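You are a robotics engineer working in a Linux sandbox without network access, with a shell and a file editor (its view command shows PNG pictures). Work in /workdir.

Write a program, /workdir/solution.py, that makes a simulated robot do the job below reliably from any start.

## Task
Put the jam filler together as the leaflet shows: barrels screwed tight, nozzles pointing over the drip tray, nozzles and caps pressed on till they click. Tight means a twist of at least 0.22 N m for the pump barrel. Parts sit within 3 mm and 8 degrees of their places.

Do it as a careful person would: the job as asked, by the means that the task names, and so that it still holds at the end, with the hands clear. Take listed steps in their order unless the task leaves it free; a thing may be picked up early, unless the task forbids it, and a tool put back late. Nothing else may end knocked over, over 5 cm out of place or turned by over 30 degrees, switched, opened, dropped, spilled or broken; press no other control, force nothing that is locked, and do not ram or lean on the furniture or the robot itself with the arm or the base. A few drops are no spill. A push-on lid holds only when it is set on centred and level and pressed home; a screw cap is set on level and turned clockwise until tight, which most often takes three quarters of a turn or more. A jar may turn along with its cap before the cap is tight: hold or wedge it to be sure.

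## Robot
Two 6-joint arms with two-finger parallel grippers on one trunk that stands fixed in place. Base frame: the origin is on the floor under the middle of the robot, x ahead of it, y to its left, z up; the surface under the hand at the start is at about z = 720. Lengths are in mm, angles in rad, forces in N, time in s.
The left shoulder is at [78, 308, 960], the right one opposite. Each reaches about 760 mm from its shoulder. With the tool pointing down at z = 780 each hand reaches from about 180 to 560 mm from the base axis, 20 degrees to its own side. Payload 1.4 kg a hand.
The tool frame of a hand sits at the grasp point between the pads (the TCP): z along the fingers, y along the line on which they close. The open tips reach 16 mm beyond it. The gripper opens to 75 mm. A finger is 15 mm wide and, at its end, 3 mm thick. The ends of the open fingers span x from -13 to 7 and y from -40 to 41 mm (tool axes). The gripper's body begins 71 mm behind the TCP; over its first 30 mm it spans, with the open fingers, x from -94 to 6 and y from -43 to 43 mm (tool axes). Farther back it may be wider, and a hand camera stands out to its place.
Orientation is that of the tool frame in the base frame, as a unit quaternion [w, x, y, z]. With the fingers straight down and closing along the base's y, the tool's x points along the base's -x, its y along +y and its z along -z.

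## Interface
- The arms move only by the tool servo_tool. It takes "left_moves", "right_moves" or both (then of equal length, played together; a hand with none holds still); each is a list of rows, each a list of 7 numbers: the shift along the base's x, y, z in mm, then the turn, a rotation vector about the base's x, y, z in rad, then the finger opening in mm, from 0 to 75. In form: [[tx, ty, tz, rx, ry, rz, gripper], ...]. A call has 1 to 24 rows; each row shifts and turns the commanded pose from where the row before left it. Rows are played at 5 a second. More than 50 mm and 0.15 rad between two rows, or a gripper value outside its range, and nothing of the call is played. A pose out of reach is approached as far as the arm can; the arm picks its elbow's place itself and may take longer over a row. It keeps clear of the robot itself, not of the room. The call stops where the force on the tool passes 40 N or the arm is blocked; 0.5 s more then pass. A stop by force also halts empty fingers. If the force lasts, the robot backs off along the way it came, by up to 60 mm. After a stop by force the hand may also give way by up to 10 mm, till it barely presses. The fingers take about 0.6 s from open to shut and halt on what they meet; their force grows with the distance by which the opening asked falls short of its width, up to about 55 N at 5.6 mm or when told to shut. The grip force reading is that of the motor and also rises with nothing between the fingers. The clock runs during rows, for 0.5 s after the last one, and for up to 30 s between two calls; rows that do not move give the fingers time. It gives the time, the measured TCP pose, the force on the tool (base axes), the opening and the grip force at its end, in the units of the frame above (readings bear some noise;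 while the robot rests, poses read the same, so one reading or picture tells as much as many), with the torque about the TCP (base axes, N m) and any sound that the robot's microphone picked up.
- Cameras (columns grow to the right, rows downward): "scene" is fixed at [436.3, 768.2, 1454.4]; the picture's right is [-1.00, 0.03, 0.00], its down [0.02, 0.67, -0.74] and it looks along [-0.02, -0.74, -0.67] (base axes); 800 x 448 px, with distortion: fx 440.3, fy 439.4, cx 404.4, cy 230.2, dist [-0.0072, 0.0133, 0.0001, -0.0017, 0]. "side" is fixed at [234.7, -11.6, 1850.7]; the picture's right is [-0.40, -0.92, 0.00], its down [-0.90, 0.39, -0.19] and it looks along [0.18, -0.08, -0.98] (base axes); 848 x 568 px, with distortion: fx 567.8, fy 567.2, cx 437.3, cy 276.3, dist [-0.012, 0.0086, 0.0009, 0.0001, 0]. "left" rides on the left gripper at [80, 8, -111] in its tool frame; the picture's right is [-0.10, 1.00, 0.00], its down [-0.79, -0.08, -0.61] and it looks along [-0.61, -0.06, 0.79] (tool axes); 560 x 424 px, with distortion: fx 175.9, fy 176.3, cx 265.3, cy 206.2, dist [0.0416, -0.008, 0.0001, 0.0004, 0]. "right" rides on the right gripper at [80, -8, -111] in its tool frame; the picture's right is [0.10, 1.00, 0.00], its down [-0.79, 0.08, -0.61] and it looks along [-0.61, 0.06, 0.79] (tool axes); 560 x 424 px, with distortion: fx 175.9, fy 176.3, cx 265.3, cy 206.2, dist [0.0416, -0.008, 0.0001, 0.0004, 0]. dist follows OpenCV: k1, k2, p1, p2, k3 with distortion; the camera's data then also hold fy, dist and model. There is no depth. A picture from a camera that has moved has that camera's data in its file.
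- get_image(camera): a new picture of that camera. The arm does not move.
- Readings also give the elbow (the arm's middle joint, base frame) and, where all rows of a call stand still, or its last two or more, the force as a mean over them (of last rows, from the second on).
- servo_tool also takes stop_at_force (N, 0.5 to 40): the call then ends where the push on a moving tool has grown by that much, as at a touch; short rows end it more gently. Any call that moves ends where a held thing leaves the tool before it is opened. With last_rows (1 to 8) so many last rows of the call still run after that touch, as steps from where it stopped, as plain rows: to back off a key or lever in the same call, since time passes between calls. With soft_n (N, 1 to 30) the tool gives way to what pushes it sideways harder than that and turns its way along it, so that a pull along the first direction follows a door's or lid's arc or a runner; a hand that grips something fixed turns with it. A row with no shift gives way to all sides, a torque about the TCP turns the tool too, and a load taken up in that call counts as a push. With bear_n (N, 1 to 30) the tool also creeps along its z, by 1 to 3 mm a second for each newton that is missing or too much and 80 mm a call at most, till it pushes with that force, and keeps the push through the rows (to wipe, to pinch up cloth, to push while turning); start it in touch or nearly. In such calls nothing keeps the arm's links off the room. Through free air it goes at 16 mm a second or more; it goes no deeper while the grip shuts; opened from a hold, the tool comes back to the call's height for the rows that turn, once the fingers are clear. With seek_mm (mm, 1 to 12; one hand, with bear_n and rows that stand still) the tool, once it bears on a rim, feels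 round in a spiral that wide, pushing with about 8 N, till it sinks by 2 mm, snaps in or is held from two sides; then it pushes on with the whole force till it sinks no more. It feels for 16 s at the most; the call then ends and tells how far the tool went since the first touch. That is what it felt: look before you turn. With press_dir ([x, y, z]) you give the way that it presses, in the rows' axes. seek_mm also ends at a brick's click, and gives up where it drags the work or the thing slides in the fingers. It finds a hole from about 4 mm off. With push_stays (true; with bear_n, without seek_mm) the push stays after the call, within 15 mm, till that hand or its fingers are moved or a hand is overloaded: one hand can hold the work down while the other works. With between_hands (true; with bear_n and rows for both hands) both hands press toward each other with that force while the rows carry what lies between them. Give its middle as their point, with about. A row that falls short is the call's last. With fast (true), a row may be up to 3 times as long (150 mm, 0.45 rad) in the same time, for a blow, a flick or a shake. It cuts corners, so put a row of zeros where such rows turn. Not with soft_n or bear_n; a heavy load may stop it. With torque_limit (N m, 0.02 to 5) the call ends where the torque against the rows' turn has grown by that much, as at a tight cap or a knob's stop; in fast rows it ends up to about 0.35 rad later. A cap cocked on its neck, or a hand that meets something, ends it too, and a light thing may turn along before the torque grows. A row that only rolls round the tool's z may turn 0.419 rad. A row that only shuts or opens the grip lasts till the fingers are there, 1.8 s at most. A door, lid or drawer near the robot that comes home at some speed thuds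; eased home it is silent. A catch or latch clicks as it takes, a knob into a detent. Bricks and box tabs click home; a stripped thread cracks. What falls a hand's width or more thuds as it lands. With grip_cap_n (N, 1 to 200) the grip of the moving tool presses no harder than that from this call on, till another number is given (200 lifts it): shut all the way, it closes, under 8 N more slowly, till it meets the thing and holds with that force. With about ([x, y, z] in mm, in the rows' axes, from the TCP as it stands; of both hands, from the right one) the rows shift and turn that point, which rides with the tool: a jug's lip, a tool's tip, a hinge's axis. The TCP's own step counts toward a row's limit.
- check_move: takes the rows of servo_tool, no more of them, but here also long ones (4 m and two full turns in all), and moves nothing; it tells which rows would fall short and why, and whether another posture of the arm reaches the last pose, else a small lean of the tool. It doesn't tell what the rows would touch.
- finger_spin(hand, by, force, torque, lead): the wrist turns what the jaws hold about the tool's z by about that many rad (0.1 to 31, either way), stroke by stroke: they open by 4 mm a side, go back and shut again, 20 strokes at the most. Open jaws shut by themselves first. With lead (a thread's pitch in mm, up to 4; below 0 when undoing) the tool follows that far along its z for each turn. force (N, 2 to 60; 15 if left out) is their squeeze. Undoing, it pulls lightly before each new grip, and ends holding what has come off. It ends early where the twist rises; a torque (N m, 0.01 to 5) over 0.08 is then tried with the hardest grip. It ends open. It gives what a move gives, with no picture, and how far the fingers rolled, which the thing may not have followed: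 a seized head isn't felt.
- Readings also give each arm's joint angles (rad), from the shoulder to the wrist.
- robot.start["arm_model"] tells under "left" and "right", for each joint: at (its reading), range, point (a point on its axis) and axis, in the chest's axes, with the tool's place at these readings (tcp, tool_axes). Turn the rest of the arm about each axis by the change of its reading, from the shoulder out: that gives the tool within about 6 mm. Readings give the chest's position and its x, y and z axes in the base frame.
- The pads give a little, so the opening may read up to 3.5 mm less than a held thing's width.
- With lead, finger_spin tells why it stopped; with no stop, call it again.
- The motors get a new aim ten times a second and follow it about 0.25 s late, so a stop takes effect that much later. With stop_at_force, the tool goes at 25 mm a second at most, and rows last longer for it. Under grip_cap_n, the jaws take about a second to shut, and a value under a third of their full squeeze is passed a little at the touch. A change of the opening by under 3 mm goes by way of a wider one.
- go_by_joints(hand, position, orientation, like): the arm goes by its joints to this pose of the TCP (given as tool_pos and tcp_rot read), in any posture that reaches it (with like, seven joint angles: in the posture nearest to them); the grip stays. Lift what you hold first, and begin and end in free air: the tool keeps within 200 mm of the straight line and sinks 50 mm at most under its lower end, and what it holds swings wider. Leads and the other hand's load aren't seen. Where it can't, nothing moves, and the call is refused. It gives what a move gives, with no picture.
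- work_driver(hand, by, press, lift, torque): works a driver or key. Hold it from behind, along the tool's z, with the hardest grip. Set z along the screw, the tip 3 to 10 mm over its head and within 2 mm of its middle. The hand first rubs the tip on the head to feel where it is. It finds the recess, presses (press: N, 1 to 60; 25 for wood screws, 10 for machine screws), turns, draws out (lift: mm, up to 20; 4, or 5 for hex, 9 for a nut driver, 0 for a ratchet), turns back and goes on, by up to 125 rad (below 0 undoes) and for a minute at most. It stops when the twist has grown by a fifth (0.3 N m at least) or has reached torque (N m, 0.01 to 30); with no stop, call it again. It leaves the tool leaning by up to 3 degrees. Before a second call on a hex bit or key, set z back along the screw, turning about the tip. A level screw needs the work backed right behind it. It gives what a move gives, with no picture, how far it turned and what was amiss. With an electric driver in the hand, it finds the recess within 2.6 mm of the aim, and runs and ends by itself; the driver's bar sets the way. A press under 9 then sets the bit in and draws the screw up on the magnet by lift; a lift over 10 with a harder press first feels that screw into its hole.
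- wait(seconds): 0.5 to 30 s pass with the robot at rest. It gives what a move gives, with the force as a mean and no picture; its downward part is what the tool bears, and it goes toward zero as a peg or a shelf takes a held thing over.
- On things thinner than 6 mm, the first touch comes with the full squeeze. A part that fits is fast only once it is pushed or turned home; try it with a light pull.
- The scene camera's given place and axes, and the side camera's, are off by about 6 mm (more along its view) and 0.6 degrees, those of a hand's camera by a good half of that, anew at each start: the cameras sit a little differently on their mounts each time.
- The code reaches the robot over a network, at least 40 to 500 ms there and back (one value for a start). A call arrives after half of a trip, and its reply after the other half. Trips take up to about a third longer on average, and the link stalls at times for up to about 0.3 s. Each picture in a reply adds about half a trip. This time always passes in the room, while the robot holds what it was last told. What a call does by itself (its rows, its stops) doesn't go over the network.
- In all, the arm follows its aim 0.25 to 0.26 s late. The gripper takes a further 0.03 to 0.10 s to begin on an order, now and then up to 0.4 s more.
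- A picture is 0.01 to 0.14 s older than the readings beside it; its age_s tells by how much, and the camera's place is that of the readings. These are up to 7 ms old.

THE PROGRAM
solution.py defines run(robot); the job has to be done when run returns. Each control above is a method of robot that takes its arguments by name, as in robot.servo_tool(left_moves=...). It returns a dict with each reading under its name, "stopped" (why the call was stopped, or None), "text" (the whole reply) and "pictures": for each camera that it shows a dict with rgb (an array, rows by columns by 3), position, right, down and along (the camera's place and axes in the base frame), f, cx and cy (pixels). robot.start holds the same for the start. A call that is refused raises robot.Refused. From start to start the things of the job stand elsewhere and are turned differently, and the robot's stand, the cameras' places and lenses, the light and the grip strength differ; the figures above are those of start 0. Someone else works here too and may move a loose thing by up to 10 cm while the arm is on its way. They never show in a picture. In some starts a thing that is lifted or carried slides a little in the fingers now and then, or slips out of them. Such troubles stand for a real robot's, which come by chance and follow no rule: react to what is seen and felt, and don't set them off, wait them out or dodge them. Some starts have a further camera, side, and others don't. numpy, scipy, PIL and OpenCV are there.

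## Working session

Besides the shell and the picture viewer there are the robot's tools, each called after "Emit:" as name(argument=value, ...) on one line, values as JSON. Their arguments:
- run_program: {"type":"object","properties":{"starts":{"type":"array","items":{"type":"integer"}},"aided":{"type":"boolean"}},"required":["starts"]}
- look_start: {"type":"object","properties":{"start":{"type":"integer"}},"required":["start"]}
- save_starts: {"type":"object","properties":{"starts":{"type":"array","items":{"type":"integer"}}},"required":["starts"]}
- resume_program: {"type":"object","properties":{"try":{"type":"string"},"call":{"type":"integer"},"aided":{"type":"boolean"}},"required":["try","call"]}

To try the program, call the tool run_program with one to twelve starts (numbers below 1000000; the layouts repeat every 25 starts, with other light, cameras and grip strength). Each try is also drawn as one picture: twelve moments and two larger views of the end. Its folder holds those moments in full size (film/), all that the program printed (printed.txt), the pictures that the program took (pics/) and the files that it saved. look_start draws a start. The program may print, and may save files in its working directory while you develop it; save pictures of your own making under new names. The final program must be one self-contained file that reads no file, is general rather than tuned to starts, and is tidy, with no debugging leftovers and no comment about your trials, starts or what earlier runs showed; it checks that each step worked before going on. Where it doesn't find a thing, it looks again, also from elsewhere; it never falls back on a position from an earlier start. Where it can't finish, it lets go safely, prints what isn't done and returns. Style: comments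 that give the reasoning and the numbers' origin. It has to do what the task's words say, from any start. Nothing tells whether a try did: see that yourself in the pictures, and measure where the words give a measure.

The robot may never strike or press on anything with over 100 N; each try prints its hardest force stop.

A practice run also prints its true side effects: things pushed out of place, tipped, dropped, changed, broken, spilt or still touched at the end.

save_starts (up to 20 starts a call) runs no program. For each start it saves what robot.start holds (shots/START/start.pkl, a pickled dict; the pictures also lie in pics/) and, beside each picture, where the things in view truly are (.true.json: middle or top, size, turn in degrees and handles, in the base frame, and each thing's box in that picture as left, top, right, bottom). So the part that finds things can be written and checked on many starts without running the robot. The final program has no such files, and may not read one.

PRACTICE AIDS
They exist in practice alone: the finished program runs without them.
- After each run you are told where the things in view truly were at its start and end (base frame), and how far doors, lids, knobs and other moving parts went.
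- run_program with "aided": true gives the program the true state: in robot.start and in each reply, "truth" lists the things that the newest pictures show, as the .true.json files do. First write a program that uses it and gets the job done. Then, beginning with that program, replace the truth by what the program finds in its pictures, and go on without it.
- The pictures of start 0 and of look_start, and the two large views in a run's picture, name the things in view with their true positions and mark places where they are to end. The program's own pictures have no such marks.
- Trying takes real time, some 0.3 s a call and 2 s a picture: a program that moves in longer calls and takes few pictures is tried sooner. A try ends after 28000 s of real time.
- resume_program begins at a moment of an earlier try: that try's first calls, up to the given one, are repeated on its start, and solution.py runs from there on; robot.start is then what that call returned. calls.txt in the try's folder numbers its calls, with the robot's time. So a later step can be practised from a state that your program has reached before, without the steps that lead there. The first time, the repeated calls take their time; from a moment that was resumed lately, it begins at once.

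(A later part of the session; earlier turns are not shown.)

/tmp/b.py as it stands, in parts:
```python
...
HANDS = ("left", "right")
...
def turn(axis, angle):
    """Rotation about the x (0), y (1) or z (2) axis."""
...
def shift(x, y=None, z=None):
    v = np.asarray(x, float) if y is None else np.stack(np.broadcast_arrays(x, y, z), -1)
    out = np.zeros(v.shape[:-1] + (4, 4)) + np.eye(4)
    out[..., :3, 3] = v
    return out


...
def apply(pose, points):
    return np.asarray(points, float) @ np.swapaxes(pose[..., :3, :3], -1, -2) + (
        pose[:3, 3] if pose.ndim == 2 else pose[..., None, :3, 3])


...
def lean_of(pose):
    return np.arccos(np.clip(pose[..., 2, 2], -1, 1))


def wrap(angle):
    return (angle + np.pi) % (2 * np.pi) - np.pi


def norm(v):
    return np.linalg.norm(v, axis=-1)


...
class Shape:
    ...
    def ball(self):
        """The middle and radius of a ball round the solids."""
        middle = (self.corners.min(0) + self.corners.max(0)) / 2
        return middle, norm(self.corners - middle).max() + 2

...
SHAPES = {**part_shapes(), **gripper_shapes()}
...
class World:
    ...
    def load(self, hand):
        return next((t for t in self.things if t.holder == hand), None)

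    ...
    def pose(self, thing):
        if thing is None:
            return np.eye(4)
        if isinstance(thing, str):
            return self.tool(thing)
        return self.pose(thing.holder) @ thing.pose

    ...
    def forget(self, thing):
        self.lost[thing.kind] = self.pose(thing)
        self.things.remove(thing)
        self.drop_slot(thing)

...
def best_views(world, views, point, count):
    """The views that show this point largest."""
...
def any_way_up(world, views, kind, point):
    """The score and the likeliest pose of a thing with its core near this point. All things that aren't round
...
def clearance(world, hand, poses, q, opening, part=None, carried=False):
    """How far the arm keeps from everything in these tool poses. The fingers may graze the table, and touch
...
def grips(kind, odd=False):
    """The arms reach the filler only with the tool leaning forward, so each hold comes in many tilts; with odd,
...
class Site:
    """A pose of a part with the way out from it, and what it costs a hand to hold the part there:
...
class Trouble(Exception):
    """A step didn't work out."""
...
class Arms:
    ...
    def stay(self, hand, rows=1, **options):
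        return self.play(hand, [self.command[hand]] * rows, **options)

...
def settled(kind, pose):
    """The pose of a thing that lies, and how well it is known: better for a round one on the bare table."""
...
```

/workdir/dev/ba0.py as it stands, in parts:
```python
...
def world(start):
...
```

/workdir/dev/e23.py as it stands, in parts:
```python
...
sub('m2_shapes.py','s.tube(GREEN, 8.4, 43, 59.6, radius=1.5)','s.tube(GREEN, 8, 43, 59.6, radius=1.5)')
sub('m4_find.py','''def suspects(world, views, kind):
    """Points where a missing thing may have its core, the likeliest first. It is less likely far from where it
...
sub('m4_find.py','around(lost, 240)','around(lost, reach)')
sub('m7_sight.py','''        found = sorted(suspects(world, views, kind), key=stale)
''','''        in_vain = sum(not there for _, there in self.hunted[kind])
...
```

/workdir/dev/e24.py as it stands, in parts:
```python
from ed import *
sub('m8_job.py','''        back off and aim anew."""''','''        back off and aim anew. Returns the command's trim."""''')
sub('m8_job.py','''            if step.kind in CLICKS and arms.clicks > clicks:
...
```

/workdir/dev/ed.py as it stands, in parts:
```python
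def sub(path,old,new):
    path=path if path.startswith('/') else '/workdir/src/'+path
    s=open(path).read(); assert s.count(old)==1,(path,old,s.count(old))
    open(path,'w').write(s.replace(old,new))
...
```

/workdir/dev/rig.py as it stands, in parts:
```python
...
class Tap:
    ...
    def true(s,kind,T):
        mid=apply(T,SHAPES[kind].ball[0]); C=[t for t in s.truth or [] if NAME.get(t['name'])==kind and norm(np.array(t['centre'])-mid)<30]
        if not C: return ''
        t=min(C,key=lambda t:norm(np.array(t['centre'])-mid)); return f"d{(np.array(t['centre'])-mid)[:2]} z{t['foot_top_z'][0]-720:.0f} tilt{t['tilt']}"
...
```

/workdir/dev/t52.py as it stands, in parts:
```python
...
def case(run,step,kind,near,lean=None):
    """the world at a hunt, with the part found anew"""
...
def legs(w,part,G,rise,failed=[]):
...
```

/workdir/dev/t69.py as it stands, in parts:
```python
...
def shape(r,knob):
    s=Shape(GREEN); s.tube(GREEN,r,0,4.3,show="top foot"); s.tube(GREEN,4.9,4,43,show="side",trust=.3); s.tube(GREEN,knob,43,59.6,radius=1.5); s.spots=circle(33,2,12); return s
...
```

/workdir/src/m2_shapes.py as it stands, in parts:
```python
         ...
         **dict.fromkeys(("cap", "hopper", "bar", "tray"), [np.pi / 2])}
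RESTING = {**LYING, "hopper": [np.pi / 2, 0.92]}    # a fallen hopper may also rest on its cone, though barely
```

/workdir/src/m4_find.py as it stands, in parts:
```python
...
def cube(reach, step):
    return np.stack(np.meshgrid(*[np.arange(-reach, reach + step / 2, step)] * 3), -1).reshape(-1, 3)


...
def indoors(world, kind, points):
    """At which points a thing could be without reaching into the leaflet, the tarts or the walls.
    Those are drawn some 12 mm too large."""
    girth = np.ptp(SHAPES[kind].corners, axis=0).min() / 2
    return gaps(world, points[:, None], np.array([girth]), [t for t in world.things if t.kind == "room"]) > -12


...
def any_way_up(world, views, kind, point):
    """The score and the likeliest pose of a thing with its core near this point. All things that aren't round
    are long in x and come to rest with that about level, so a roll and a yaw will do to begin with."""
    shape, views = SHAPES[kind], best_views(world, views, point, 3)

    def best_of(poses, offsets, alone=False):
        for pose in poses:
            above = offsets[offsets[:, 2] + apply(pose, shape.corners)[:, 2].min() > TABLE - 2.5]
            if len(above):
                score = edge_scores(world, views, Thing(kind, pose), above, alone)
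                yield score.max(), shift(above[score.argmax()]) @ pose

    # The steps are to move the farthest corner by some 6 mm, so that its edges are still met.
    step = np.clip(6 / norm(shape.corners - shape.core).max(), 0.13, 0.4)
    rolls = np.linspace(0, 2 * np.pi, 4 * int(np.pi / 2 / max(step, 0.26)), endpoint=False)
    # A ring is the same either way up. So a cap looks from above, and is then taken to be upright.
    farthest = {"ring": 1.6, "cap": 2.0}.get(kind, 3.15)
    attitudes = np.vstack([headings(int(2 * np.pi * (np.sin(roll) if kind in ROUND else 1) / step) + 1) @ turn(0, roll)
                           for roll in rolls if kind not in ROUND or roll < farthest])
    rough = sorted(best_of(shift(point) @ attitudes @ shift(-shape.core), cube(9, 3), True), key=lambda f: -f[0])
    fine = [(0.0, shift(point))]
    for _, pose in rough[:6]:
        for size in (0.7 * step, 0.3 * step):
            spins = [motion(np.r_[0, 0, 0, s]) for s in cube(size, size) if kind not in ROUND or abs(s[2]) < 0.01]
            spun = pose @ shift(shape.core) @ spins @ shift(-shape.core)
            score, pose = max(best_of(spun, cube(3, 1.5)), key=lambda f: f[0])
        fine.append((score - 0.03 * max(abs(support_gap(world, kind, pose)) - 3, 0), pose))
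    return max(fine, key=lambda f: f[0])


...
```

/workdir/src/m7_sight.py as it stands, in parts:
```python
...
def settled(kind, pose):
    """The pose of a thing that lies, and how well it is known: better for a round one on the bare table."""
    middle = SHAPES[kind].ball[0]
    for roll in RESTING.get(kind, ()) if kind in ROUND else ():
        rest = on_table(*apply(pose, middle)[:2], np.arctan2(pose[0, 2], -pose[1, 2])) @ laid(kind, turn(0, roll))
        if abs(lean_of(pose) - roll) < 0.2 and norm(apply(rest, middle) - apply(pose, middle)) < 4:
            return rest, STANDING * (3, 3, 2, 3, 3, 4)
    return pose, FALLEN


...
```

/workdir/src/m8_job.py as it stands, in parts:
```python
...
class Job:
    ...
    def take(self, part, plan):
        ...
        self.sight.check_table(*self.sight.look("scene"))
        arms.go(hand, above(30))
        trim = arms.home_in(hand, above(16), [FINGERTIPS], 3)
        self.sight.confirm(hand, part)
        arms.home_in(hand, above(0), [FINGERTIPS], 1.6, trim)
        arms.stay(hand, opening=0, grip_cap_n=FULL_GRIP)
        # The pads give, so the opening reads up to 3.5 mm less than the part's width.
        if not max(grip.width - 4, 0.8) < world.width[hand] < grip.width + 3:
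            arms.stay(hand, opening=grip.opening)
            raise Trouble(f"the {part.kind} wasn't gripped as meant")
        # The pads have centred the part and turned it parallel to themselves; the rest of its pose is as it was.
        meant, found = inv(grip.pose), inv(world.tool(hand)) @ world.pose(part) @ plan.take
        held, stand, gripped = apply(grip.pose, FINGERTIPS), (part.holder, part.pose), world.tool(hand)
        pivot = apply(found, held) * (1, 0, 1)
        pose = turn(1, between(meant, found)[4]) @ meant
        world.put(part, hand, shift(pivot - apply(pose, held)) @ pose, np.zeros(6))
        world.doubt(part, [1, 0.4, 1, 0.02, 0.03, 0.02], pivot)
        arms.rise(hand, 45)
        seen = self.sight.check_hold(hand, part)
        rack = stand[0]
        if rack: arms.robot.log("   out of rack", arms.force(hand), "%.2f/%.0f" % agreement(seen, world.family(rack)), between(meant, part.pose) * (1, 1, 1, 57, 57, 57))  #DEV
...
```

```bash
cd /workdir/dev; export OMP_NUM_THREADS=1 OPENBLAS_NUM_THREADS=1; cat t47.py | head -30; sed -n 180,194p ../src/m2_shapes.py; python - <<'E'
import json,glob
for f in sorted(glob.glob('/workdir/shots/*/pics/*scene*.true.json')+glob.glob('/workdir/shots/*/*scene*.true.json'))[:25]:
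    d=json.load(open(f)); T=d if isinstance(d,list) else d.get('things',d)
    if f==sorted(glob.glob('/workdir/shots/*/pics/*scene*.true.json')+glob.glob('/workdir/shots/*/*scene*.true.json'))[0]: print([t['name'] for t in T])
    print(f.split('/')[3],[(t['name'],t.get('centre'),t.get('size'),t.get('turn_deg',t.get('turn'))) for t in T if any(k in t['name'] for k in ('leaf','base','tart','card'))])
E
```

```text
"""synthetic: plans for lying parts"""
from replay import *
def world_at(d,step):
    job,n,_=pickle.load(open(f'{d}/cp_{step}.pkl','rb')); w=job.world; w.__dict__.setdefault('lost',{})
    for t in w.things: t.shape=SHAPES[t.kind]
    w.parking={h:parking(w,h,np.array([436,768,1454.])) for h in HANDS}
    job.fitted={STEPS[i]:p for i,p in enumerate(job.fitted.values())}; return job,w
if __name__=='__main__':
  rng=np.random.default_rng(int(sys.argv[1])); N=int(sys.argv[2])
  for step in map(int,sys.argv[3:]):
    st=STEPS[step]; D=sorted(os.path.dirname(f) for f in glob.glob(f'/workdir/runs/02[34]*/cp_{step}.pkl'))
    print(st.kind,len(grips(st.kind,True)))
    for k in range(N):
        d=D[rng.integers(len(D))]; job,w=world_at(d,step); lo,rise=job.passage(st); G=job.goal(st,lo)
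        L=[t for t in job.sight.loose() if t.kind==st.kind]; part=L[rng.integers(len(L))]; a=w.pose(part)[:2,3]
        for _ in range(200):
            p=a+rng.uniform(0,.8)*(G[:2,3]-a)+rng.normal(size=2)*30; roll=rng.choice(LYING[st.kind]) if rng.random()<.85 or st.kind not in('cap','barrel','nozzle') else np.pi
            P=on_table(*p,rng.uniform(0,6.28))@laid(st.kind,turn(0,roll)); c=apply(P,part.shape.corners)
            if p[0]>280 and gaps(w,c[None],np.zeros(len(c)),[t for t in w.things if t is not part])[0]>1: break
        w.put(part,None,P,FALLEN); t0=time.process_time(); out=[]
        for leg in range(4):
            pl=plan_for(w,part,G,rise,[])
            if not pl.hand: out.append('NONE'); break
            out.append(f"{pl.hand[0]} t{np.degrees(wrap(pl.grip.tilt)):.0f} w{pl.grip.width:.0f} c{pl.cost:.0f}"+('' if pl.stop is None else f" >{np.degrees(lean_of(pl.stop)):.0f}"))
            if pl.stop is None: break
            w.put(part,None,pl.stop if lean_of(pl.stop)>1 else on_table(*pl.stop[:2,3]),FALLEN)
        print(' ',d[-3:],p.round(),'roll %.0f dir %.0f'%(np.degrees(roll),np.degrees(np.arctan2(P[1,2],P[0,2]))),'gap %.0f'%gaps(w,c[None],np.zeros(len(c)),[t for t in w.things if t is not part])[0],' | '.join(out),'%.0fs'%(time.process_time()-t0),flush=True)
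        for at in places:
            s.tube(STEEL, r, 44, top, bore, at, "top side", trust=0.25)
            s.rim(LIGHT, bore, top, out=-1, at=at, crease=0.7, sink=0.65)
    for y in (-60, 60):
        s.box(LIGHT, (-106, -71), (y - 3, y + 3), (14, 16.8), "top", trust=0.6)
    for x in (-118.5, -59):
        s.box(LIGHT, (x - 2.8, x + 2.8), (-29.5, 29.5), (14, 17), "top", trust=0.6)

    # What stands round the base and is only to be kept clear of: the walls, the leaflet, a tray of tarts.
    s = shapes["room"] = Shape()
    s.box(STEEL, (-600, 600), (-700, -620), (0, 900))
    s.box(STEEL, (470, 600), (-700, 900), (0, 900))
    s.hull([(x, y, z) for y in (-225, 250) for x, z in ((205, 0), (340, 265), (400, 265), (400, 0))])
    s.box(STEEL, (-250, 200), (590, 800), (0, 35))

['drip tray', 'pump valve', 'seal ring', 'piston', 'pump valve', 'seal ring', 'piston', 'push bar', 'jam hopper', 'follower plate', 'hopper lid', 'pump barrel', 'piston cap', 'filling nozzle', 'pump barrel', 'piston cap']
0 []
1 []
10 []
11 []
12 []
13 []
14 []
15 []
16 []
17 []
18 []
19 []
2 []
20 []
21 []
22 []
23 []
24 []
3 []
4 []
5 []
6 []
7 []
8 []
9 []
```

```bash
cd /workdir; ls runs/036_start423/film runs/036_start423/pics | head -40; cut -c1-200 runs/036_start409/log.txt | tail -30
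```

```text
runs/036_start423/film:
00_0s.png
01_17s.png
02_58s.png
03_75s.png
04_135s.png
05_202s.png
06_283s.png
07_423s.png
08_531s.png
09_682s.png
10_902s.png
11_929s.png

runs/036_start423/pics:
000_left.json
000_left.png
000_right.json
000_right.png
000_scene.json
000_scene.png
000_side.json
000_side.png
004_scene.json
004_scene.png
007_left.json
007_left.png
009_left.json
009_left.png
012_left.json
012_left.png
015_left.json
015_left.png
018_left.json
018_left.png
022_right.json
022_right.png
024_right.json
024_right.png
027_right.json
54    enter hopper 163/0.17 lean 1 [ 600.  -182.2  787.6] 
54    suspects hopper [[629.0, 14.0, 769.0], [356.0, 59.0, 765.0], [335.0, 23.0, 765.0], [335.0, 50.0, 765.0], [368.0, -100.0, 765.0]]
57    vantage right [595.3  -4.1 872.8] 0 True
61    vantage left [582.3  37.6 874. ] 0 True
61    close hopper fallen 0.43 standing [0.25]
61    enter hopper 266/0.64 lean 54 [629.2  14.2 767.5] d[3.8 1.8] z-26 tilt55
61 TROUBLE (surveyed) [([633.0, 16.0, 767.0], [694.0, 839.0], 55)]
61 TROUBLE there is no way to get the hopper to its place [([633.0, 16.0, 767.0], [694.0, 839.0], 55)]
69    vantage right [ 339.8 -280.   960. ] 0 True
72    vantage right [ 429.8 -340.   929.9] 0 True
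74    vantage right [ 429.8 -110.1  934.9] 0 True
74    trace base 0.63
74    trace rack 0.67
74 TROUBLE (surveyed) [([633.0, 16.0, 767.0], [694.0, 839.0], 55)]
74 TROUBLE there is no way to get the hopper to its place [([633.0, 16.0, 767.0], [694.0, 839.0], 55)]
81    vantage right [ 429.8 -110.1  934.9] 0 True
83    vantage right [ 589.8 -120.1  929.8] 0 True
85    vantage right [ 339.8 -280.   959.9] 0 True
85    trace base 0.62
85    trace rack 0.62
85 TROUBLE (surveyed) [([633.0, 16.0, 767.0], [694.0, 839.0], 55)]
85 TROUBLE there is no way to get the hopper to its place [([633.0, 16.0, 767.0], [694.0, 839.0], 55)]
92    vantage right [ 339.8 -280.   959.9] 0 True
94    vantage right [ 429.8 -340.   929.9] 0 True
96    vantage right [ 429.8 -110.1  934.9] 0 True
96    trace base 0.62
96    trace rack 0.67
96 TROUBLE (surveyed) [([633.0, 16.0, 767.0], [694.0, 839.0], 55)]
96 TROUBLE there is no way to get the hopper to its place [([633.0, 16.0, 767.0], [694.0, 839.0], 55)]
101 END 0
```

View /workdir/runs/036_start409/film.png

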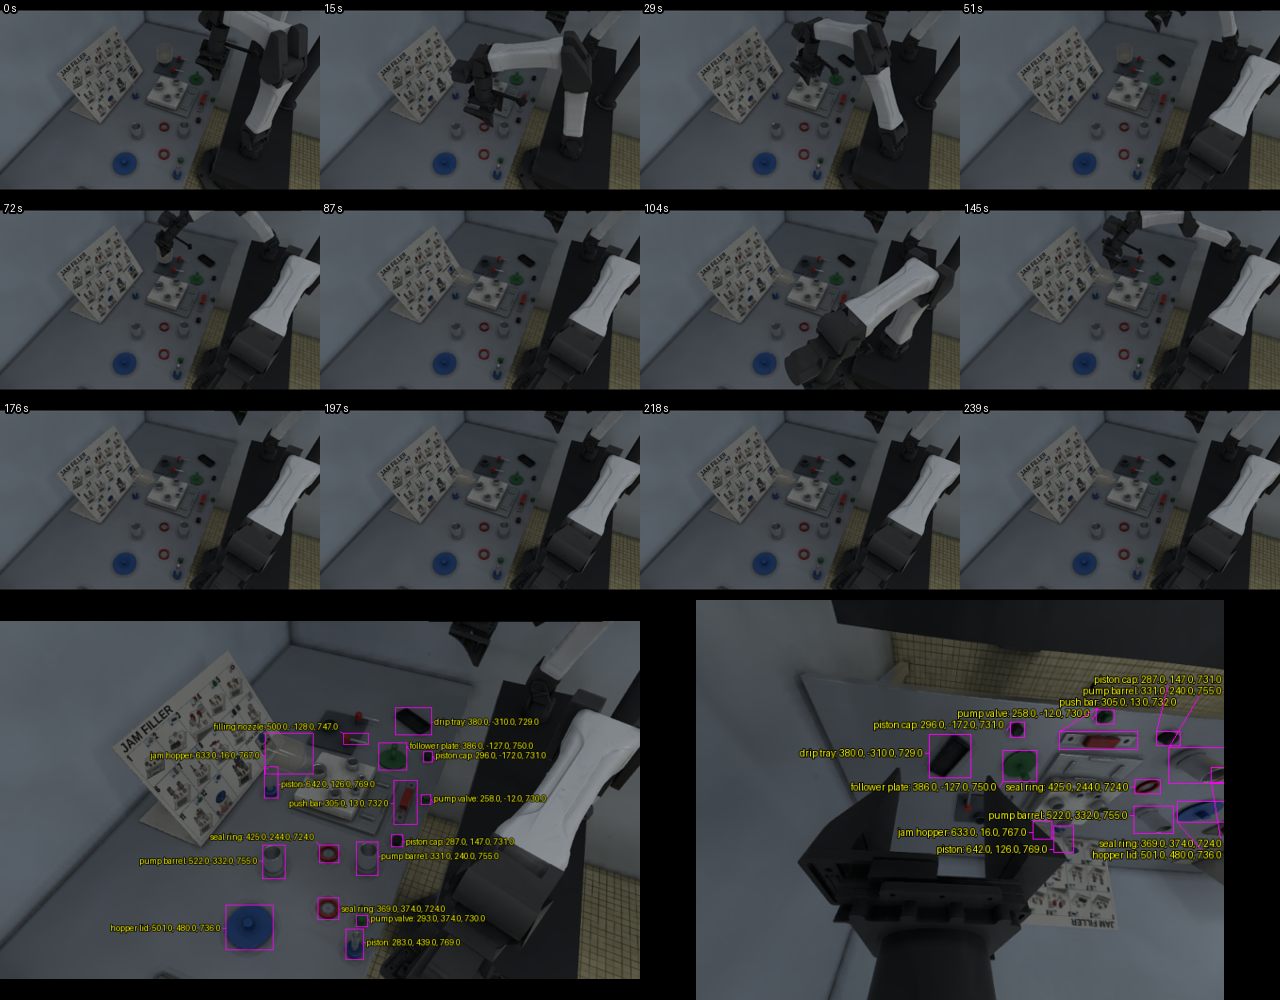

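```bash
cd /workdir/dev; export OMP_NUM_THREADS=1 OPENBLAS_NUM_THREADS=1; cat > t72.py <<'E'
from t52 import *
for run in ('036_start409','036_start419'):
    w,part,G,rise=case(run,14,'hopper',None)
    P=w.pose(part); print(run,P[:3,3].round(),'axis',P[:3,2].round(2),'base',[w.pose(t)[:3,3].round() for t in w.things if t.kind=='base'])
    ways=grips('hopper',True)
    for hand in HANDS:
        S=Site(w,hand,part,P,50,ways,slack=4); able=np.isfinite(S.costs)
        print(hand,'ik ok',able.sum(),'grips',[(round(np.degrees(wrap(g.tilt))),round(g.width)) for g,a in zip(ways,able) if a.any()])
        def bestgap(things):
            old=w.things; w.things=things; out=[]
            for i,g in enumerate(ways):
                if able[i].any():
                    gap=clearance(w,hand,S.poses[:,i,able[i]].reshape(-1,4,4),S.q[:,i,able[i]].reshape(-1,6),g.opening,part).reshape(3,-1).min(0)
                    out.append((round(gap.max(),1),round(np.degrees(wrap(g.tilt))),round(g.width)))
            w.things=old; return sorted(out)[::-1][:4]
        print('  all',bestgap(w.things)); print('  no room',bestgap([t for t in w.things if t.kind!='room'])); print('  only room',bestgap([t for t in w.things if t.kind=='room']))
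E
python t72.py
```

```text
036_start409 [589. -11. 733.] axis [0.7 0.4 0.6] base [array([461.,  47., 720.])]
left ik ok 2 grips [(-100, 32), (-90, 32)]
  all [(np.float64(-21.9), -90, 32), (np.float64(-31.0), -100, 32)]
  no room [(np.float64(-21.9), -90, 32), (np.float64(-31.0), -100, 32)]
  only room [(np.float64(22.4), -90, 32), (np.float64(-25.0), -100, 32)]
right ik ok 0 grips []
  all []
  no room []
  only room []
036_start419 [584. -45. 765.] axis [0.6 0.8 0. ] base [array([462.,   1., 720.])]
left ik ok 97 grips [(65, 7), (110, 32), (120, 32), (130, 32), (140, 32), (150, 32), (160, 32), (-140, 32), (-130, 32), (-120, 32), (-110, 32), (-100, 32), (-90, 32), (-80, 32), (-70, 32)]
  all [(np.float64(-6.1), -70, 32), (np.float64(-6.1), -80, 32), (np.float64(-6.2), 110, 32), (np.float64(-7.9), -90, 32)]
  no room [(np.float64(-6.1), -70, 32), (np.float64(-6.1), -80, 32), (np.float64(-6.2), 110, 32), (np.float64(-7.9), -90, 32)]
  only room [(np.float64(25.0), 130, 32), (np.float64(25.0), 120, 32), (np.float64(25.0), 110, 32), (np.float64(25.0), -70, 32)]
right ik ok 101 grips [(110, 32), (120, 32), (130, 32), (140, 32), (150, 32), (160, 32), (170, 32), (-180, 32), (-140, 32), (-130, 32), (-120, 32), (-110, 32), (-100, 32)]
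  all [(np.float64(0.8), 130, 32), (np.float64(-1.5), 120, 32), (np.float64(-3.5), 110, 32), (np.float64(-6.8), 140, 32)]
  no room [(np.float64(0.8), 130, 32), (np.float64(-1.5), 120, 32), (np.float64(-3.5), 110, 32), (np.float64(-6.8), 140, 32)]
  only room [(np.float64(25.0), 140, 32), (np.float64(25.0), 130, 32), (np.float64(25.0), 120, 32), (np.float64(25.0), 110, 32)]
```

```bash
cd /workdir/dev; export OMP_NUM_THREADS=1 OPENBLAS_NUM_THREADS=1; cat > t73.py <<'E'
from t52 import *
for run in ('036_start409','036_start419'):
    w,part,G,rise=case(run,14,'hopper',None)
    w.things=[t for t in w.things if t.kind in('hopper','base','rack','room','lid','follower')]
    print(run,legs(w,part,G,rise),flush=True)
E
python t73.py & 
cut -c1-220 ../runs/036_start413/log.txt | grep -v vantage | sed -n '20,75p'; echo; cut -c1-220 ../runs/036_start406/log.txt | grep -v vantage | tail -32; wait
```

```text
24    find cap 0.74 [ 409. -270.] d[ 0. -1.] z0 tilt0
24    find barrel 0.56 [285.5 208. ] d[1.5 1. ] z0 tilt0
24    find barrel 0.53 [597.5 308.5] d[ 4.5 -0.5] z0 tilt0
24    trace base 0.65
24    trace rack 0.61
24 ### 14 hopper right tilt 15 cost 0.2 at [ 579.1 -319.2  728. ] lean 0 
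29      . [[1.6, 1.7, -1.5]] 
29     home 1 [[1.6, 1.7, -1.5]] [ 1.3  1.3 -1.2] q3 0.88
31      . [[-0.1, 0.2, -2.2]] 
32      . [[0.1, -0.5, -0.2]] 
32     home 2 [[0.1, -0.5, -0.2]] [ 1.3  1.  -3.1] q3 0.92
36    out of rack [-1.6  0.3 -1.8] 0.61/69 [-1.3 -5.1 -2.6  2.5  0.6 -1.5]
38 DROPPED hopper [ 543.3 -226.3  939. ]
38 TROUBLE dropped [([567.0, -267.0, 893.0], [830.0, 956.0], 4)]
39    heard thud
50    trace base 0.68
50    trace rack 0.50
50    enter hopper 245/0.19 lean 1 [536.1 -98.7 824.6] 
50    enter hopper 177/0.10 lean 0 [ 578.  -318.7  786.3] 
50    suspects hopper [[465.0, -305.0, 765.0], [453.0, -323.0, 769.0], [360.0, -134.0, 765.0], [360.0, -98.0, 765.0], [360.0, -116.0, 765.0]]
54    close hopper fallen 0.58 standing [0.25]
54    enter hopper 283/0.90 lean 96 [ 463.1 -305.3  770.9] d[ 0.9 -0.7] z-19 tilt96
54 TROUBLE (surveyed) [([464.0, -306.0, 771.0], [701.0, 841.0], 96)]
54 ### 14 hopper right tilt 270 cost 12.1 at [ 516.  -279.9  776.7] lean 96 STOP [381.1 330.5 765. ] lean 90
60      . [[1.6, 1.1, -3.0]] 
61      . [[-0.9, 0.4, -0.6]] 
61     home 2 [[-0.9, 0.4, -0.6]] [ 0.6  1.1 -2.6] q3 1.07
63      . [[0.4, 0.9, 0.3]] 
63     home 1 [[0.4, 0.9, 0.3]] [ 1.   1.8 -2.4] q3 1.10
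71      . [[2.7, 3.3, 3.6]] 
72      . [[0.0, 0.5, 1.1]] 
72     home 2 [[0.0, 0.5, 1.1]] [2.2 3.  3.3] q3 0.99
77   put down t169 off[ 11.5 437.1] z46.6 lean[-49.3  29.1] part 71/0.54 filler 0.00/0 L0 F[-1.7, -2.0, 2.8] w32.0  | d[ 3.9 -0.9] z-13 tilt89
80   LOW hopper part 71/0.07 filler 0.00/0 L0 refined 0.18 [12.  19.5] 
80 TROUBLE the hopper isn't where it was [([386.0, 429.0, 766.0], [715.0, 818.0], 86)]
93    trace base 0.60
93    trace rack 0.59
93    enter hopper 130/0.21 lean 1 [535.8 -99.8 824.6] 
93    enter hopper 116/0.19 lean 1 [ 578.3 -318.5  786.5] 
93    suspects hopper [[389.0, 438.0, 765.0], [356.0, 456.0, 765.0], [371.0, 444.0, 769.0], [383.0, 456.0, 765.0], [359.0, 426.0, 769.0]]
98    close hopper fallen 0.40 standing [0.22]
98    enter hopper 289/0.50 lean 90 [386.7 434.5 764.6] d[ 4.3 -1.5] z-14 tilt84
98 TROUBLE (surveyed) [([391.0, 433.0, 766.0], [706.0, 825.0], 84)]
98 ### 14 hopper left tilt 60 cost 2.5 at [434.7 400.2 764.5] lean 90 
101   LOW hopper part 66/0.45 filler 0.00/0 L1 refined 0.31 [-3.   1.5] d[ 7.9 -2.3] z-14 tilt84
102    gone? None hopper 54/0.24 0.31 d[ 5.2 -1.3] z-14 tilt84
104      . [[1.9, 1.5, -0.1]] 
104     home 1 [[1.9, 1.5, -0.1]] [ 1.5  1.2 -0.1] q3 2.34
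105    no match left
105   LOW hopper part 0/0.00 filler 0.00/0 L9 refined 0.26 [-3.  -4.5] d[ 5.4 -0.5] z-14 tilt84
105 TROUBLE the hopper isn't where it was [([391.0, 433.0, 766.0], [706.0, 825.0], 84)]
117    trace base 0.59
117    trace rack 0.57
117    enter hopper 110/0.22 lean 1 [ 535.9 -100.3  824. ] 
117    enter hopper 69/0.18 lean 0 [ 578.2 -318.2  787.1] 
117    suspects hopper [[389.0, 436.0, 765.0], [356.0, 454.0, 765.0], [359.0, 427.0, 769.0], [368.0, 445.0, 769.0], [386.0, 451.0, 765.0]]

68     home 1 [[0.3, 0.2, 0.5]] [ 0.5  1.5 -0.7] q3 1.04
70 TROUBLE the hopper wasn't gripped as meant [([634.0, -15.0, 771.0], [701.0, 840.0], 95)]
84    trace base 0.60
84    trace rack 0.60
84 TROUBLE (surveyed) [([634.0, -15.0, 771.0], [701.0, 840.0], 95)]
84 ### 14 hopper right tilt 290 cost 8.6 at [ 671.2 -107.8  764.2] lean 89 STOP [ 449.5 -411.1  765. ] lean 90
89      . [[2.9, -0.5, -0.4]] 
89     home 1 [[2.9, -0.5, -0.4]] [ 2.3 -0.4 -0.4] q3 1.08
91      . [[0.1, -0.6, -0.7]] 
91     home 1 [[0.1, -0.6, -0.7]] [ 2.3 -0.8 -1. ] q3 1.07
93 TROUBLE the hopper wasn't gripped as meant [([634.0, -15.0, 771.0], [701.0, 840.0], 95)]
106    trace base 0.61
106    trace rack 0.61
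106 TROUBLE (surveyed) [([634.0, -15.0, 771.0], [701.0, 840.0], 95)]
106 ### 14 hopper right tilt 270 cost 9.9 at [ 671.7 -107.5  764.1] lean 88 STOP [ 471.1 -389.5  765. ] lean 90
112      . [[1.1, 1.7, -1.8]] 
112     home 1 [[1.1, 1.7, -1.8]] [ 0.9  1.3 -1.5] q3 0.94
114      . [[0.1, 0.7, 1.3]] 
114     home 1 [[0.1, 0.7, 1.3]] [ 0.9  1.8 -0.5] q3 0.93
116 TROUBLE the hopper wasn't gripped as meant [([634.0, -15.0, 771.0], [701.0, 840.0], 95)]
130    trace base 0.61
130    trace rack 0.61
130 TROUBLE (surveyed) [([634.0, -15.0, 771.0], [701.0, 840.0], 95)]
130 ### 14 hopper right tilt 280 cost 10.3 at [ 671.4 -107.6  763.9] lean 88 STOP [ 531.1 -389.5  765. ] lean 90
135      . [[0.4, 1.1, -3.7]] 
136      . [[0.9, -0.2, 1.1]] 
136     home 2 [[0.9, -0.2, 1.1]] [ 1.   0.8 -2.5] q3 1.03
138      . [[0.7, 0.3, 2.7]] 
139      . [[-0.3, -0.8, 0.1]] 
139     home 2 [[-0.3, -0.8, 0.1]] [ 1.2  0.3 -0.4] q3 1.05
141 TROUBLE the hopper wasn't gripped as meant [([634.0, -15.0, 771.0], [701.0, 840.0], 95)]
146 END 0
036_start409 NONE 3s
036_start419 r t140 w32 c10 >90 | l t55 w7 c2 2s
```

```bash
cd /workdir/src; sed -n 425,498p m3_world.py; grep -n -A14 'shapes\["hopper"\]' m2_shapes.py; cat m6_arms.py
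```

```text
        about = [t for t in self.things if t.holder not in HANDS and t.kind != "rack"]
        spots = {paint: np.vstack([np.zeros((0, 3))]
                                  + [apply(self.pose(t), t.shape.spots) for t in about if t.shape.paint == paint])
                 for paint in (RED, GREEN, BLUE)}
        eye, best = view.pose[:3, 3], np.zeros(3)
        for degrees, count, blur in ((1.5, 6, 2.5), (0.5, 3, 1.0)):
            steps = np.radians(degrees) * np.arange(-count, count + 1)
            turns = best + np.stack(np.meshgrid(steps, steps, steps), -1).reshape(-1, 3)
            back = Rotation.from_rotvec(turns).as_matrix()
            score = -0.5 * (norm(turns) / 0.1) ** 2
            for paint, points in spots.items():
                if len(points):
                    score += view.colour(paint, view.project(eye + (points - eye) @ back)[0], blur).sum(1)
            best = turns[score.argmax()]
        # The turn found stands for shifts as well, so it is the spots' pixels that are measured.
        points = np.vstack(list(spots.values()))
        goal, seen = view.project(eye + (points - eye) @ Rotation.from_rotvec(best).as_matrix())
        total = np.zeros(len(self.cov))
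        for _ in range(3):
            uv, still = view.project(points)
            pts, miss = points[seen & still], (goal - uv)[seen & still].ravel()
            gradient = view.gradient(pts).reshape(-1, 3)
            slopes = -np.hstack([gradient, np.cross(pts.repeat(2, 0), gradient)]) @ self.leverage(view)
            gain = self.cov @ slopes.T @ np.linalg.inv(slopes @ self.cov @ slopes.T + 36 * np.eye(len(miss)))
            step = gain @ (miss + slopes @ total) - total
            self.correct(step, view)
            total += step

    def snapshot(self):
        return (self.cov.copy(), {h: e.copy() for h, e in self.errors.items()}, self.swell,
                [(item, item.pose) for item in self.posed])

    def restore(self, snapshot, view):
        cov, errors, self.swell, poses = snapshot
        self.cov, self.errors = cov.copy(), {h: e.copy() for h, e in errors.items()}
        for item, pose in poses:
            item.pose = pose
        self.correct(np.zeros(len(cov)), view)

    def family(self, fixture):
        return [t for t in self.things if fixture in (t, t.holder)]

    def take_in(self, view, anew=False):
        """Fit a picture. If what stands in the room doesn't match, try in turn what would explain that: more
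        play in the joints or a fixture that has slid; an elbow that stands up to 0.06 rad higher than it reads,
        as it can at full stretch; and, with anew, a camera that looks several degrees off.
        Returns what fit does, or None (and learns nothing) where all that fails."""
        before, best = self.snapshot(), (0.5, None, self.snapshot())
        standing = [t for t in self.things if t.holder not in HANDS]
        astray = []
        for level in range(2 if not view.hand else 5 if anew else 4):
            self.restore(before, view)
            if level and view.hand:
                slot = self.arm_slot[view.hand][PLAY]
                self.cov[slot, slot] += (0.02 if level == 4 else 0.012) ** 2
                self.errors[view.hand][PLAY][2] -= (0, 0, 0.03, 0.06, 0)[level]
                self.correct(np.zeros(len(self.cov)), view)
            for fixture in astray if level == 1 else ():
                self.doubt(fixture, [4, 4, 0, 0, 0, 0.02])
            if level == 4:
                self.aim(view)
            seen = self.fit(view, spreads=WIDE if level else NARROW)
            # No single thing is to decide, since it may have been moved; an empty picture passes.
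            due, share = np.array([(min(seen[t][0], 40), seen[t][1]) for t in standing] + [(8, 0.6)]).T
            score = due @ share / due.sum()
            astray = [t for t in standing if t.kind in FIXTURES and doubtful(seen, self.family(t), 0.45, 40)]
            self.level = level  #DEV
            if score > 0.5 and not astray:
                return seen
            if score - 0.05 * level > best[0]:
                best = score - 0.05 * level, seen, self.snapshot()
        self.restore(best[2], view)
        self.level = 9  #DEV
        return best[1]
255:    s = shapes["hopper"] = Shape()
256-    s.tube(STEEL, 16.2, 0, 18.5, show="side foot")
257-    s.tube(STEEL, 24, 23, 33, show="")
258-    s.tube(STEEL, 35, 31, 42, show="")
259-    s.flanks(STEEL, (0, 0, 18.5), (0, 0, 41.5), 16.2, 45)
260-    s.tube(STEEL, 45, 41.5, 118, 42.5, crease=0.3)
261-
262-    s = shapes["follower"] = Shape(GREEN)
263-    s.tube(GREEN, 39.7, 0, 4.3, show="top foot")
264-    s.tube(GREEN, 4.9, 4, 43, show="side", trust=0.3)
265-    s.tube(GREEN, 8, 43, 59.6, radius=1.5)
266-    s.spots = circle(33, 2, 12)
267-
268-    s = shapes["lid"] = Shape(BLUE)
269-    s.tube(BLUE, 38.2, 0, 7, show="foot")
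from m5_plan import *  #DEV
from contextlib import suppress


# --------------------------------------------------------------------------
# Driving the robot
# --------------------------------------------------------------------------

class Trouble(Exception):
    """A step didn't work out."""


TRIM = np.array([7.0] * 3 + [0.05] * 3)       # twice the most that friction keeps the tool from its command
TOUCH = 16.0                                  # N; twice the most that friction shows as a force in free air
BORNE = 6.5                                   # N; more than it shows upward
VERBOSE = True  #DEV


class Arms:
    """Moves the hands to true poses, and keeps the world model up with what the robot reads and sees."""

    def __init__(self, robot):
        self.robot, self.world = robot, World()
        self.reading, self.clicks = {}, 0
        self.note(robot.start)
        self.command = dict(self.reading)       # rows count from the commanded pose, so it is kept track of
        self.drift = dict.fromkeys(HANDS, 0.0)  # mm by which that may have come to differ from the robot's own sum
        self.opening = dict.fromkeys(HANDS, 75.0)
        pictures = robot.start["pictures"]
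        for hand in HANDS:
            self.world.mount[hand] = inv(self.reading[hand]) @ camera_pose(pictures[hand])
            self.world.parking[hand] = parking(self.world, hand, camera_pose(pictures["scene"])[:3, 3])

    def note(self, reply):
        self.reply = reply
        self.clicks += "snap" in (reply.get("heard") or "")
        for hand in HANDS:
            self.reading[hand] = pose = shift(reply[hand + "_tool_pos"])
            pose[:3, :3] = Rotation.from_quat(np.roll(reply[hand + "_tcp_rot"], -1)).as_matrix()
            self.world.read(hand, pose)
            self.world.width[hand] = reply[hand + "_width"]

    def force(self, hand):
        return np.array(self.reply[hand + "_ft_force"], float)

    def play(self, hand, poses, opening=None, **options):
        """Play commanded poses, one a row. Returns why that was stopped, or None."""
        self.opening[hand] = self.opening[hand] if opening is None else float(opening)
        fine = [self.command[hand]]
        for pose in poses:
            start, step = fine[-1], between(fine[-1], pose)
            count = int(max(norm(step[:3]) / 49, norm(step[3:]) / 0.149)) + 1       # the longest row allowed
            fine += [stepped(start, step * (i + 1) / count) for i in range(count)]
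        for i in range(1, len(fine), 24):
            way = np.array([self.command[hand], *fine[i:i + 24]])
            width = self.world.width[hand]
            before = self.reading[hand], self.reply["time_s"], self.drift[hand] > 4.9  #DEV
            rows = [[*step, self.opening[hand]] for step in between(way[:-1], way[1:]).round(5).tolist()]
            try:
                self.note(self.robot.servo_tool(**{hand + "_moves": rows}, **options))
            except self.robot.Refused as refusal:
                raise Trouble(f"a move of the {hand} hand was refused: {refusal}") from None
            self.command[hand] = way[-1]
            self.drift[hand] += 0.05 * len(rows)
            self.robot.moved(hand, way, before, self.reading[hand], self.reply, options)  #DEV
            short = "out of reach" in self.reply["text"]
            if short: self.robot.log("   short", [l for l in self.reply["text"].split("\n") if "out of reach" in l][0][-110:])  #DEV
            if self.reply["stopped"] or short or "bear_n" in options:
                self.command[hand] = self.reading[hand]
                self.drift[hand] += 5
            load = self.world.load(hand)
            if load and not self.opening[hand] and (
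                    self.world.width[hand] < width / 2 or "left the tool" in (self.reply["stopped"] or "")):
                self.world.forget(load)
                raise Trouble(f"the {load.kind} slipped out of the fingers")
            if self.reply["stopped"]:
                return self.reply["stopped"]
            if short:
                return "out of reach" if norm((fine[-1] - self.reading[hand])[:3, 3]) > 10 else None

    def follow(self, hand, corners, pace=35.0, **options):
        """Go through joint angles by rows of pace mm at most, easing into each corner since the arm lags."""
        poses, q = [], inverse(hand, self.command[hand])[0]
        for goal in corners:
            fine = forward(hand, np.linspace(q, goal, 21))
            steps = between(fine[:-1], fine[1:])
            size = 20 * max(norm(steps[:, :3]).max() / pace, norm(steps[:, 3:]).max() / 0.13)
            if size > 0.01 or goal is corners[-1]:
                count = int(size) + 1
                shares = np.r_[np.arange(1, count), count - 0.3, count] / count
                poses += list(forward(hand, q + shares[:, None] * (goal - q)))
            q = goal
        return self.play(hand, poses, **options)

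    def aim_for(self, hand, pose):
        """The command that brings the tool to a true pose."""
        q, room = self.world.joints_for(hand, pose)
        if room < -0.12:
            raise Trouble(f"the {hand} hand can't reach there")
        return forward(hand, q)

    def line(self, hand, pose, pace=20.0, **options):
        """Go straight to a true pose. Returns why that was stopped, or None."""
        start = self.command[hand]
        step = between(start, self.aim_for(hand, pose))
        count = int(max(norm(step[:3]) / pace, norm(step[3:]) / 0.1)) + 1
        return self.play(hand, [stepped(start, step * (i + 1) / count) for i in range(count)], **options)

    def home_in(self, hand, pose, points, tolerance, trim=np.zeros(6)):
        """Bring these points of the tool to where the pose has them. Friction leaves the joints 2 to 4 mm
        short, and they jump as far when reversed, so small corrections only hunt. But the same way down
        ends within 0.5 mm of the same spot: the hand comes down anew each time, its command trimmed
        by most of the last miss. Returns the trim, which also holds for the way further down."""
        for i in range(6):
            way = [self.aim_for(hand, shift(0, 0, height) @ stepped(pose, trim)) for height in (12, 8, 4, 0)]
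            if self.play(hand, way) or norm(self.force(hand)) > TOUCH:
                raise Trouble(f"the {hand} hand met something")
            now = self.world.tool(hand)
            miss = apply(pose, points) - apply(now, points)
            borne = self.force(hand)[2] > BORNE
            if borne:
                miss[:, 2] = 3
            spin = 0.6 * between(now, pose)[3:]
            lever = pose[:3, :3] @ np.mean(points, 0)
            gain = (0.8, 0.8, 0.4 if i and not borne else 0.8)      # the height scatters by 2 mm from round to round
            trim = np.clip(trim + np.r_[gain * miss.mean(0) - np.cross(spin, lever), spin], -TRIM, TRIM)
            self.robot.log("     .", miss.round(1).tolist(), "borne" if borne else "") if VERBOSE else 0  #DEV
            if norm(miss[:, :2]).max() < tolerance and np.abs(miss[:, 2]).max() < 2:
                break
        self.robot.log("    home", i + 1, miss.round(1).tolist(), trim[:3], f"q3 {self.world.joints[hand][2]:.2f}")  #DEV
        return trim

    def go(self, hand, pose, **options):
        """Go straight to a true pose, where nothing should stop the hand."""
        stopped = self.line(hand, pose, **options)
        if stopped or norm(self.force(hand)) > TOUCH:
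            raise Trouble(f"the {hand} hand met something")

    def rise(self, hand, height, way=UP):
        """Go straight up, and back toward the shoulder where the arm is too short for that."""
        pose = shift(height * way) @ self.world.tool(hand)
        self.go(hand, self.world.pose_at(hand, within_reach(self.world, hand, pose, 0.02)))
        self.anchor(hand)

    def lower(self, hand, pose, trim=np.zeros(6)):
        """Go down to a true pose, or till something bears the hand. Friction can leave it 8 mm above its command.
        The arm gives 1 mm for 1.5 N, so short ways need no guard against force."""
        for extra in (0, 3, 6, 9):
            height = self.world.tool(hand)[2, 3] - pose[2, 3]
            if height < 1.5 or extra and self.force(hand)[2] > BORNE:
                break
            guard = {"stop_at_force": 9} if height > 14 else {}
            self.line(hand, shift(0, 0, -extra) @ stepped(pose, trim), pace=5 if guard else 3, **guard)

    def rest(self, hand):
        """Stop pushing: aim at where the hand is."""
        self.play(hand, [self.reading[hand]])

    def stay(self, hand, rows=1, **options):
        return self.play(hand, [self.command[hand]] * rows, **options)

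    def anchor(self, hand):
        """Make the commanded pose known again; go_by_joints alone takes an absolute one. Free air only."""
        if self.drift[hand] > 2:
            pose = self.command[hand]
            with suppress(self.robot.Refused):      # at the very end of its reach; the guess has to do then
                self.note(self.robot.go_by_joints(
                    hand=hand, position=pose[:3, 3].tolist(),
                    orientation=np.roll(Rotation.from_matrix(pose[:3, :3]).as_quat(), 1).tolist(),
                    like=np.insert(inverse(hand, pose)[0], 2, 0).tolist()))
                self.drift[hand] = 0.0

    def travel(self, hand, pose, opening=None):
        """Go to a true pose over everything that stands about, with the other arm out of the way."""
        self.park(other_hand(hand))
        self.cross(hand, pose, opening)

    def cross(self, hand, pose, opening=None):
        load = self.world.load(hand)
        wide = self.world.width[hand] if load else max(self.opening[hand], opening or 0)
        corners = route(self.world, hand, pose, wide, load)
        if self.follow(hand, list(corners[1:]), opening=opening):
            raise Trouble(f"the {hand} hand met something on its way")
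        self.anchor(hand)

    def park(self, hand):
        pose = self.world.parking[hand].pose
        if norm((self.world.tool(hand) - pose)[:3, 3]) > 60:
            self.cross(hand, pose)

    def picture(self, camera):
        # At full stretch the forearm swings on for a second after a move, which the readings don't show.
        if camera in HANDS and self.world.joints[camera][2] < 0.62:
            self.note(self.robot.wait(seconds=1))
        return self.world.new_view(camera, self.robot.get_image(camera=camera)["pictures"][camera])
```

```bash
cd /workdir/dev; export OMP_NUM_THREADS=1 OPENBLAS_NUM_THREADS=1; cp -r ../src ../src036; cat > t74.py <<'E'
from t47 import *
K=sys.argv[1]; part=int(sys.argv[2])
F=sorted(glob.glob(f'/workdir/runs/03[1-6]*/hunt_*_{K}_1.pkl'),key=lambda f:(f.split('/')[3],int(f.split('_')[-3])))
for f in F[part::2]:
    w,views,truth,kind,core=pickle.load(open(f,'rb'))
    T=[t for t in truth or [] if NAME.get(t['name'])==kind]
    if not T: continue
    c=min((np.array(t['centre']) for t in T),key=lambda c:norm(c[:2]-core[:2]))
    if norm(c[:2]-core[:2])>70: continue
    for t in w.things: t.shape=SHAPES[t.kind]
    for v in views: v.image=v.image.astype(np.float32)
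    t0=time.process_time(); sc,pose=any_way_up(w,best_views(w,views,core,3),kind,core); p2,sp=settled(kind,pose)
    tt=[t for t in T if (np.array(t['centre'])==c).all()][0]
    print(f.split('/')[3],f.split('/')[4],'score %.2f'%sc,'off',(apply(pose,SHAPES[kind].ball[0])-c).round(),'lean %.0f>%.0f'%(np.degrees(lean_of(pose)),np.degrees(lean_of(p2))),'true',{k:v for k,v in tt.items() if 'tilt' in k or 'tip' in k},'%.0fs'%(time.process_time()-t0),flush=True)
E
python t74.py hopper 0 > /tmp/a0 & python t74.py hopper 1 > /tmp/a1; wait; sort /tmp/a0 /tmp/a1 | tee /tmp/old_hop
```

```text
031_start238 hunt_705_hopper_1.pkl score 0.57 off [ 4.  3. -0.] lean 92>92 true {'tilt': 92} 3s
031_start246 hunt_718_hopper_1.pkl score 0.63 off [ 4. -3. -0.] lean 97>97 true {'tilt': 98} 3s
031_start246 hunt_752_hopper_1.pkl score 0.65 off [ 5. -3. -2.] lean 83>83 true {'tilt': 84} 3s
031_start246 hunt_799_hopper_1.pkl score 0.64 off [ 6. -2. -1.] lean 83>83 true {'tilt': 82} 3s
033_start242 hunt_769_hopper_1.pkl score 0.59 off [ 6. -1.  0.] lean 92>92 true {'tilt': 90} 3s
033_start242 hunt_813_hopper_1.pkl score 0.41 off [ 2. -2. -1.] lean 92>90 true {'tilt': 90} 2s
034_start300 hunt_55_hopper_1.pkl score 0.44 off [ 4. -3. -1.] lean 53>53 true {'tilt': 52} 3s
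034_start317 hunt_55_hopper_1.pkl score 0.49 off [ 3.  0. -2.] lean 90>90 true {'tilt': 90} 2s
036_start406 hunt_60_hopper_1.pkl score 0.42 off [ 12. -37.  -4.] lean 85>90 true {'tilt': 95} 3s
036_start409 hunt_61_hopper_1.pkl score 0.43 off [-4. -2.  0.] lean 55>53 true {'tilt': 55} 3s
036_start413 hunt_122_hopper_1.pkl score 0.40 off [-4.  2. -1.] lean 85>90 true {'tilt': 84} 2s
036_start413 hunt_146_hopper_1.pkl score 0.39 off [-35.  26.  -1.] lean 92>90 true {'tilt': 84} 2s
036_start413 hunt_54_hopper_1.pkl score 0.58 off [-1.  1.  0.] lean 95>95 true {'tilt': 96} 3s
036_start413 hunt_98_hopper_1.pkl score 0.40 off [-4.  2. -1.] lean 85>90 true {'tilt': 84} 3s
036_start414 hunt_59_hopper_1.pkl score 0.50 off [-2.  5.  1.] lean 55>55 true {'tilt': 54} 4s
036_start419 hunt_66_hopper_1.pkl score 0.38 off [-4. -0. -1.] lean 92>90 true {'tilt': 90} 3s
```

```bash
cd /workdir/dev; export OMP_NUM_THREADS=1 OPENBLAS_NUM_THREADS=1; cat > e25.py <<'E'
from ed import *
sub('m4_find.py','''    fine = [(0.0, shift(point))]
    for _, pose in rough[:6]:
''','''    if not len(shape.spots):
        # Steel is told by its flanks, which match as well anywhere along its axis, and either way round.
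        slides = np.arange(-48, 49, 3)[:, None, None]
        ways = [pose @ end for _, pose in rough[:4] for end in (np.eye(4), shift(2 * shape.core) @ turn(0, np.pi))]
        rough = [found for pose in ways
                 for found in best_of([pose], (slides * pose[:3, 2] + cube(3, 3)).reshape(-1, 3), True)]
        rough.sort(key=lambda f: -f[0])
    fine = [(0.0, shift(point))]
    for _, pose in rough[:6]:
''')
sub('m4_find.py','''    Those are drawn some 12 mm too large."""''','''    Those are drawn up to 25 mm too large."""''')
sub('m4_find.py','''if t.kind == "room"]) > -12''','''if t.kind == "room"]) > -25''')
sub('m2_shapes.py','[np.pi / 2, 0.92]','[np.pi / 2, 0.95]')
sub('m7_sight.py','''    middle = SHAPES[kind].ball[0]
    for roll in RESTING''','''    middle, doubt = SHAPES[kind].ball[0], 0.06 if kind == "hopper" else 0.2     # the larger, the better its lean shows
    for roll in RESTING''')
sub('m7_sight.py','abs(lean_of(pose) - roll) < 0.2 and','abs(lean_of(pose) - roll) < doubt and')
sub('m8_job.py','''            arms.stay(hand, opening=grip.opening)
            raise Trouble(f"the {part.kind} wasn't gripped as meant")
        # The pads have''','''            arms.stay(hand, opening=grip.opening)
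            if lean_of(world.pose(part)) > 0.2:     # then it lies otherwise than was thought, or has rolled
                world.forget(part)
            raise Trouble(f"the {part.kind} wasn't gripped as meant")
        # The pads have''')
E
cat ed.py | head -20; grep -n "core" ../src/m2_shapes.py; python e25.py; python t74.py hopper 0 > /tmp/a0 & python t74.py hopper 1 > /tmp/a1; wait; sort /tmp/a0 /tmp/a1
```

```text
def sub(path,old,new):
    path=path if path.startswith('/') else '/workdir/src/'+path
    s=open(path).read(); assert s.count(old)==1,(path,old,s.count(old))
    open(path,'w').write(s.replace(old,new))
def span(path,a,b,new):
    """replace from the start of a up to (not including) b"""
    path=path if path.startswith('/') else '/workdir/src/'+path
    s=open(path).read(); assert s.count(a)==1,(path,a,s.count(a)); i=s.index(a); j=len(s) if b is None else s.index(b,i+1)
    open(path,'w').write(s[:i]+new+s[j:])
105:    def core(self):
031_start238 hunt_705_hopper_1.pkl score 0.58 off [ 4.  3. -0.] lean 92>92 true {'tilt': 92} 3s
031_start246 hunt_718_hopper_1.pkl score 0.63 off [ 4. -2. -0.] lean 97>97 true {'tilt': 98} 3s
031_start246 hunt_752_hopper_1.pkl score 0.64 off [ 5. -2. -2.] lean 83>83 true {'tilt': 84} 3s
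031_start246 hunt_799_hopper_1.pkl score 0.65 off [ 5. -3. -0.] lean 82>82 true {'tilt': 82} 3s
033_start242 hunt_769_hopper_1.pkl score 0.59 off [ 6. -1.  0.] lean 92>92 true {'tilt': 90} 3s
033_start242 hunt_813_hopper_1.pkl score 0.41 off [ 2. -2. -1.] lean 92>90 true {'tilt': 90} 3s
034_start300 hunt_55_hopper_1.pkl score 0.45 off [ 4. -4. -2.] lean 53>54 true {'tilt': 52} 3s
034_start317 hunt_55_hopper_1.pkl score 0.47 off [ 5.  0. -2.] lean 90>90 true {'tilt': 90} 3s
036_start406 hunt_60_hopper_1.pkl score 0.49 off [-6. -1. -2.] lean 95>95 true {'tilt': 95} 3s
036_start409 hunt_61_hopper_1.pkl score 0.43 off [-4. -3. -1.] lean 58>54 true {'tilt': 55} 4s
036_start413 hunt_122_hopper_1.pkl score 0.41 off [-35.  25.   2.] lean 93>90 true {'tilt': 84} 3s
036_start413 hunt_146_hopper_1.pkl score 0.40 off [-4.  1. -1.] lean 85>85 true {'tilt': 84} 3s
036_start413 hunt_54_hopper_1.pkl score 0.58 off [-1.  1.  0.] lean 95>95 true {'tilt': 96} 4s
036_start413 hunt_98_hopper_1.pkl score 0.40 off [-3.  2. -1.] lean 85>85 true {'tilt': 84} 3s
036_start414 hunt_59_hopper_1.pkl score 0.49 off [-2.  5.  1.] lean 55>55 true {'tilt': 54} 4s
036_start419 hunt_66_hopper_1.pkl score 0.39 off [-3.  1. -1.] lean 92>90 true {'tilt': 90} 3s
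```

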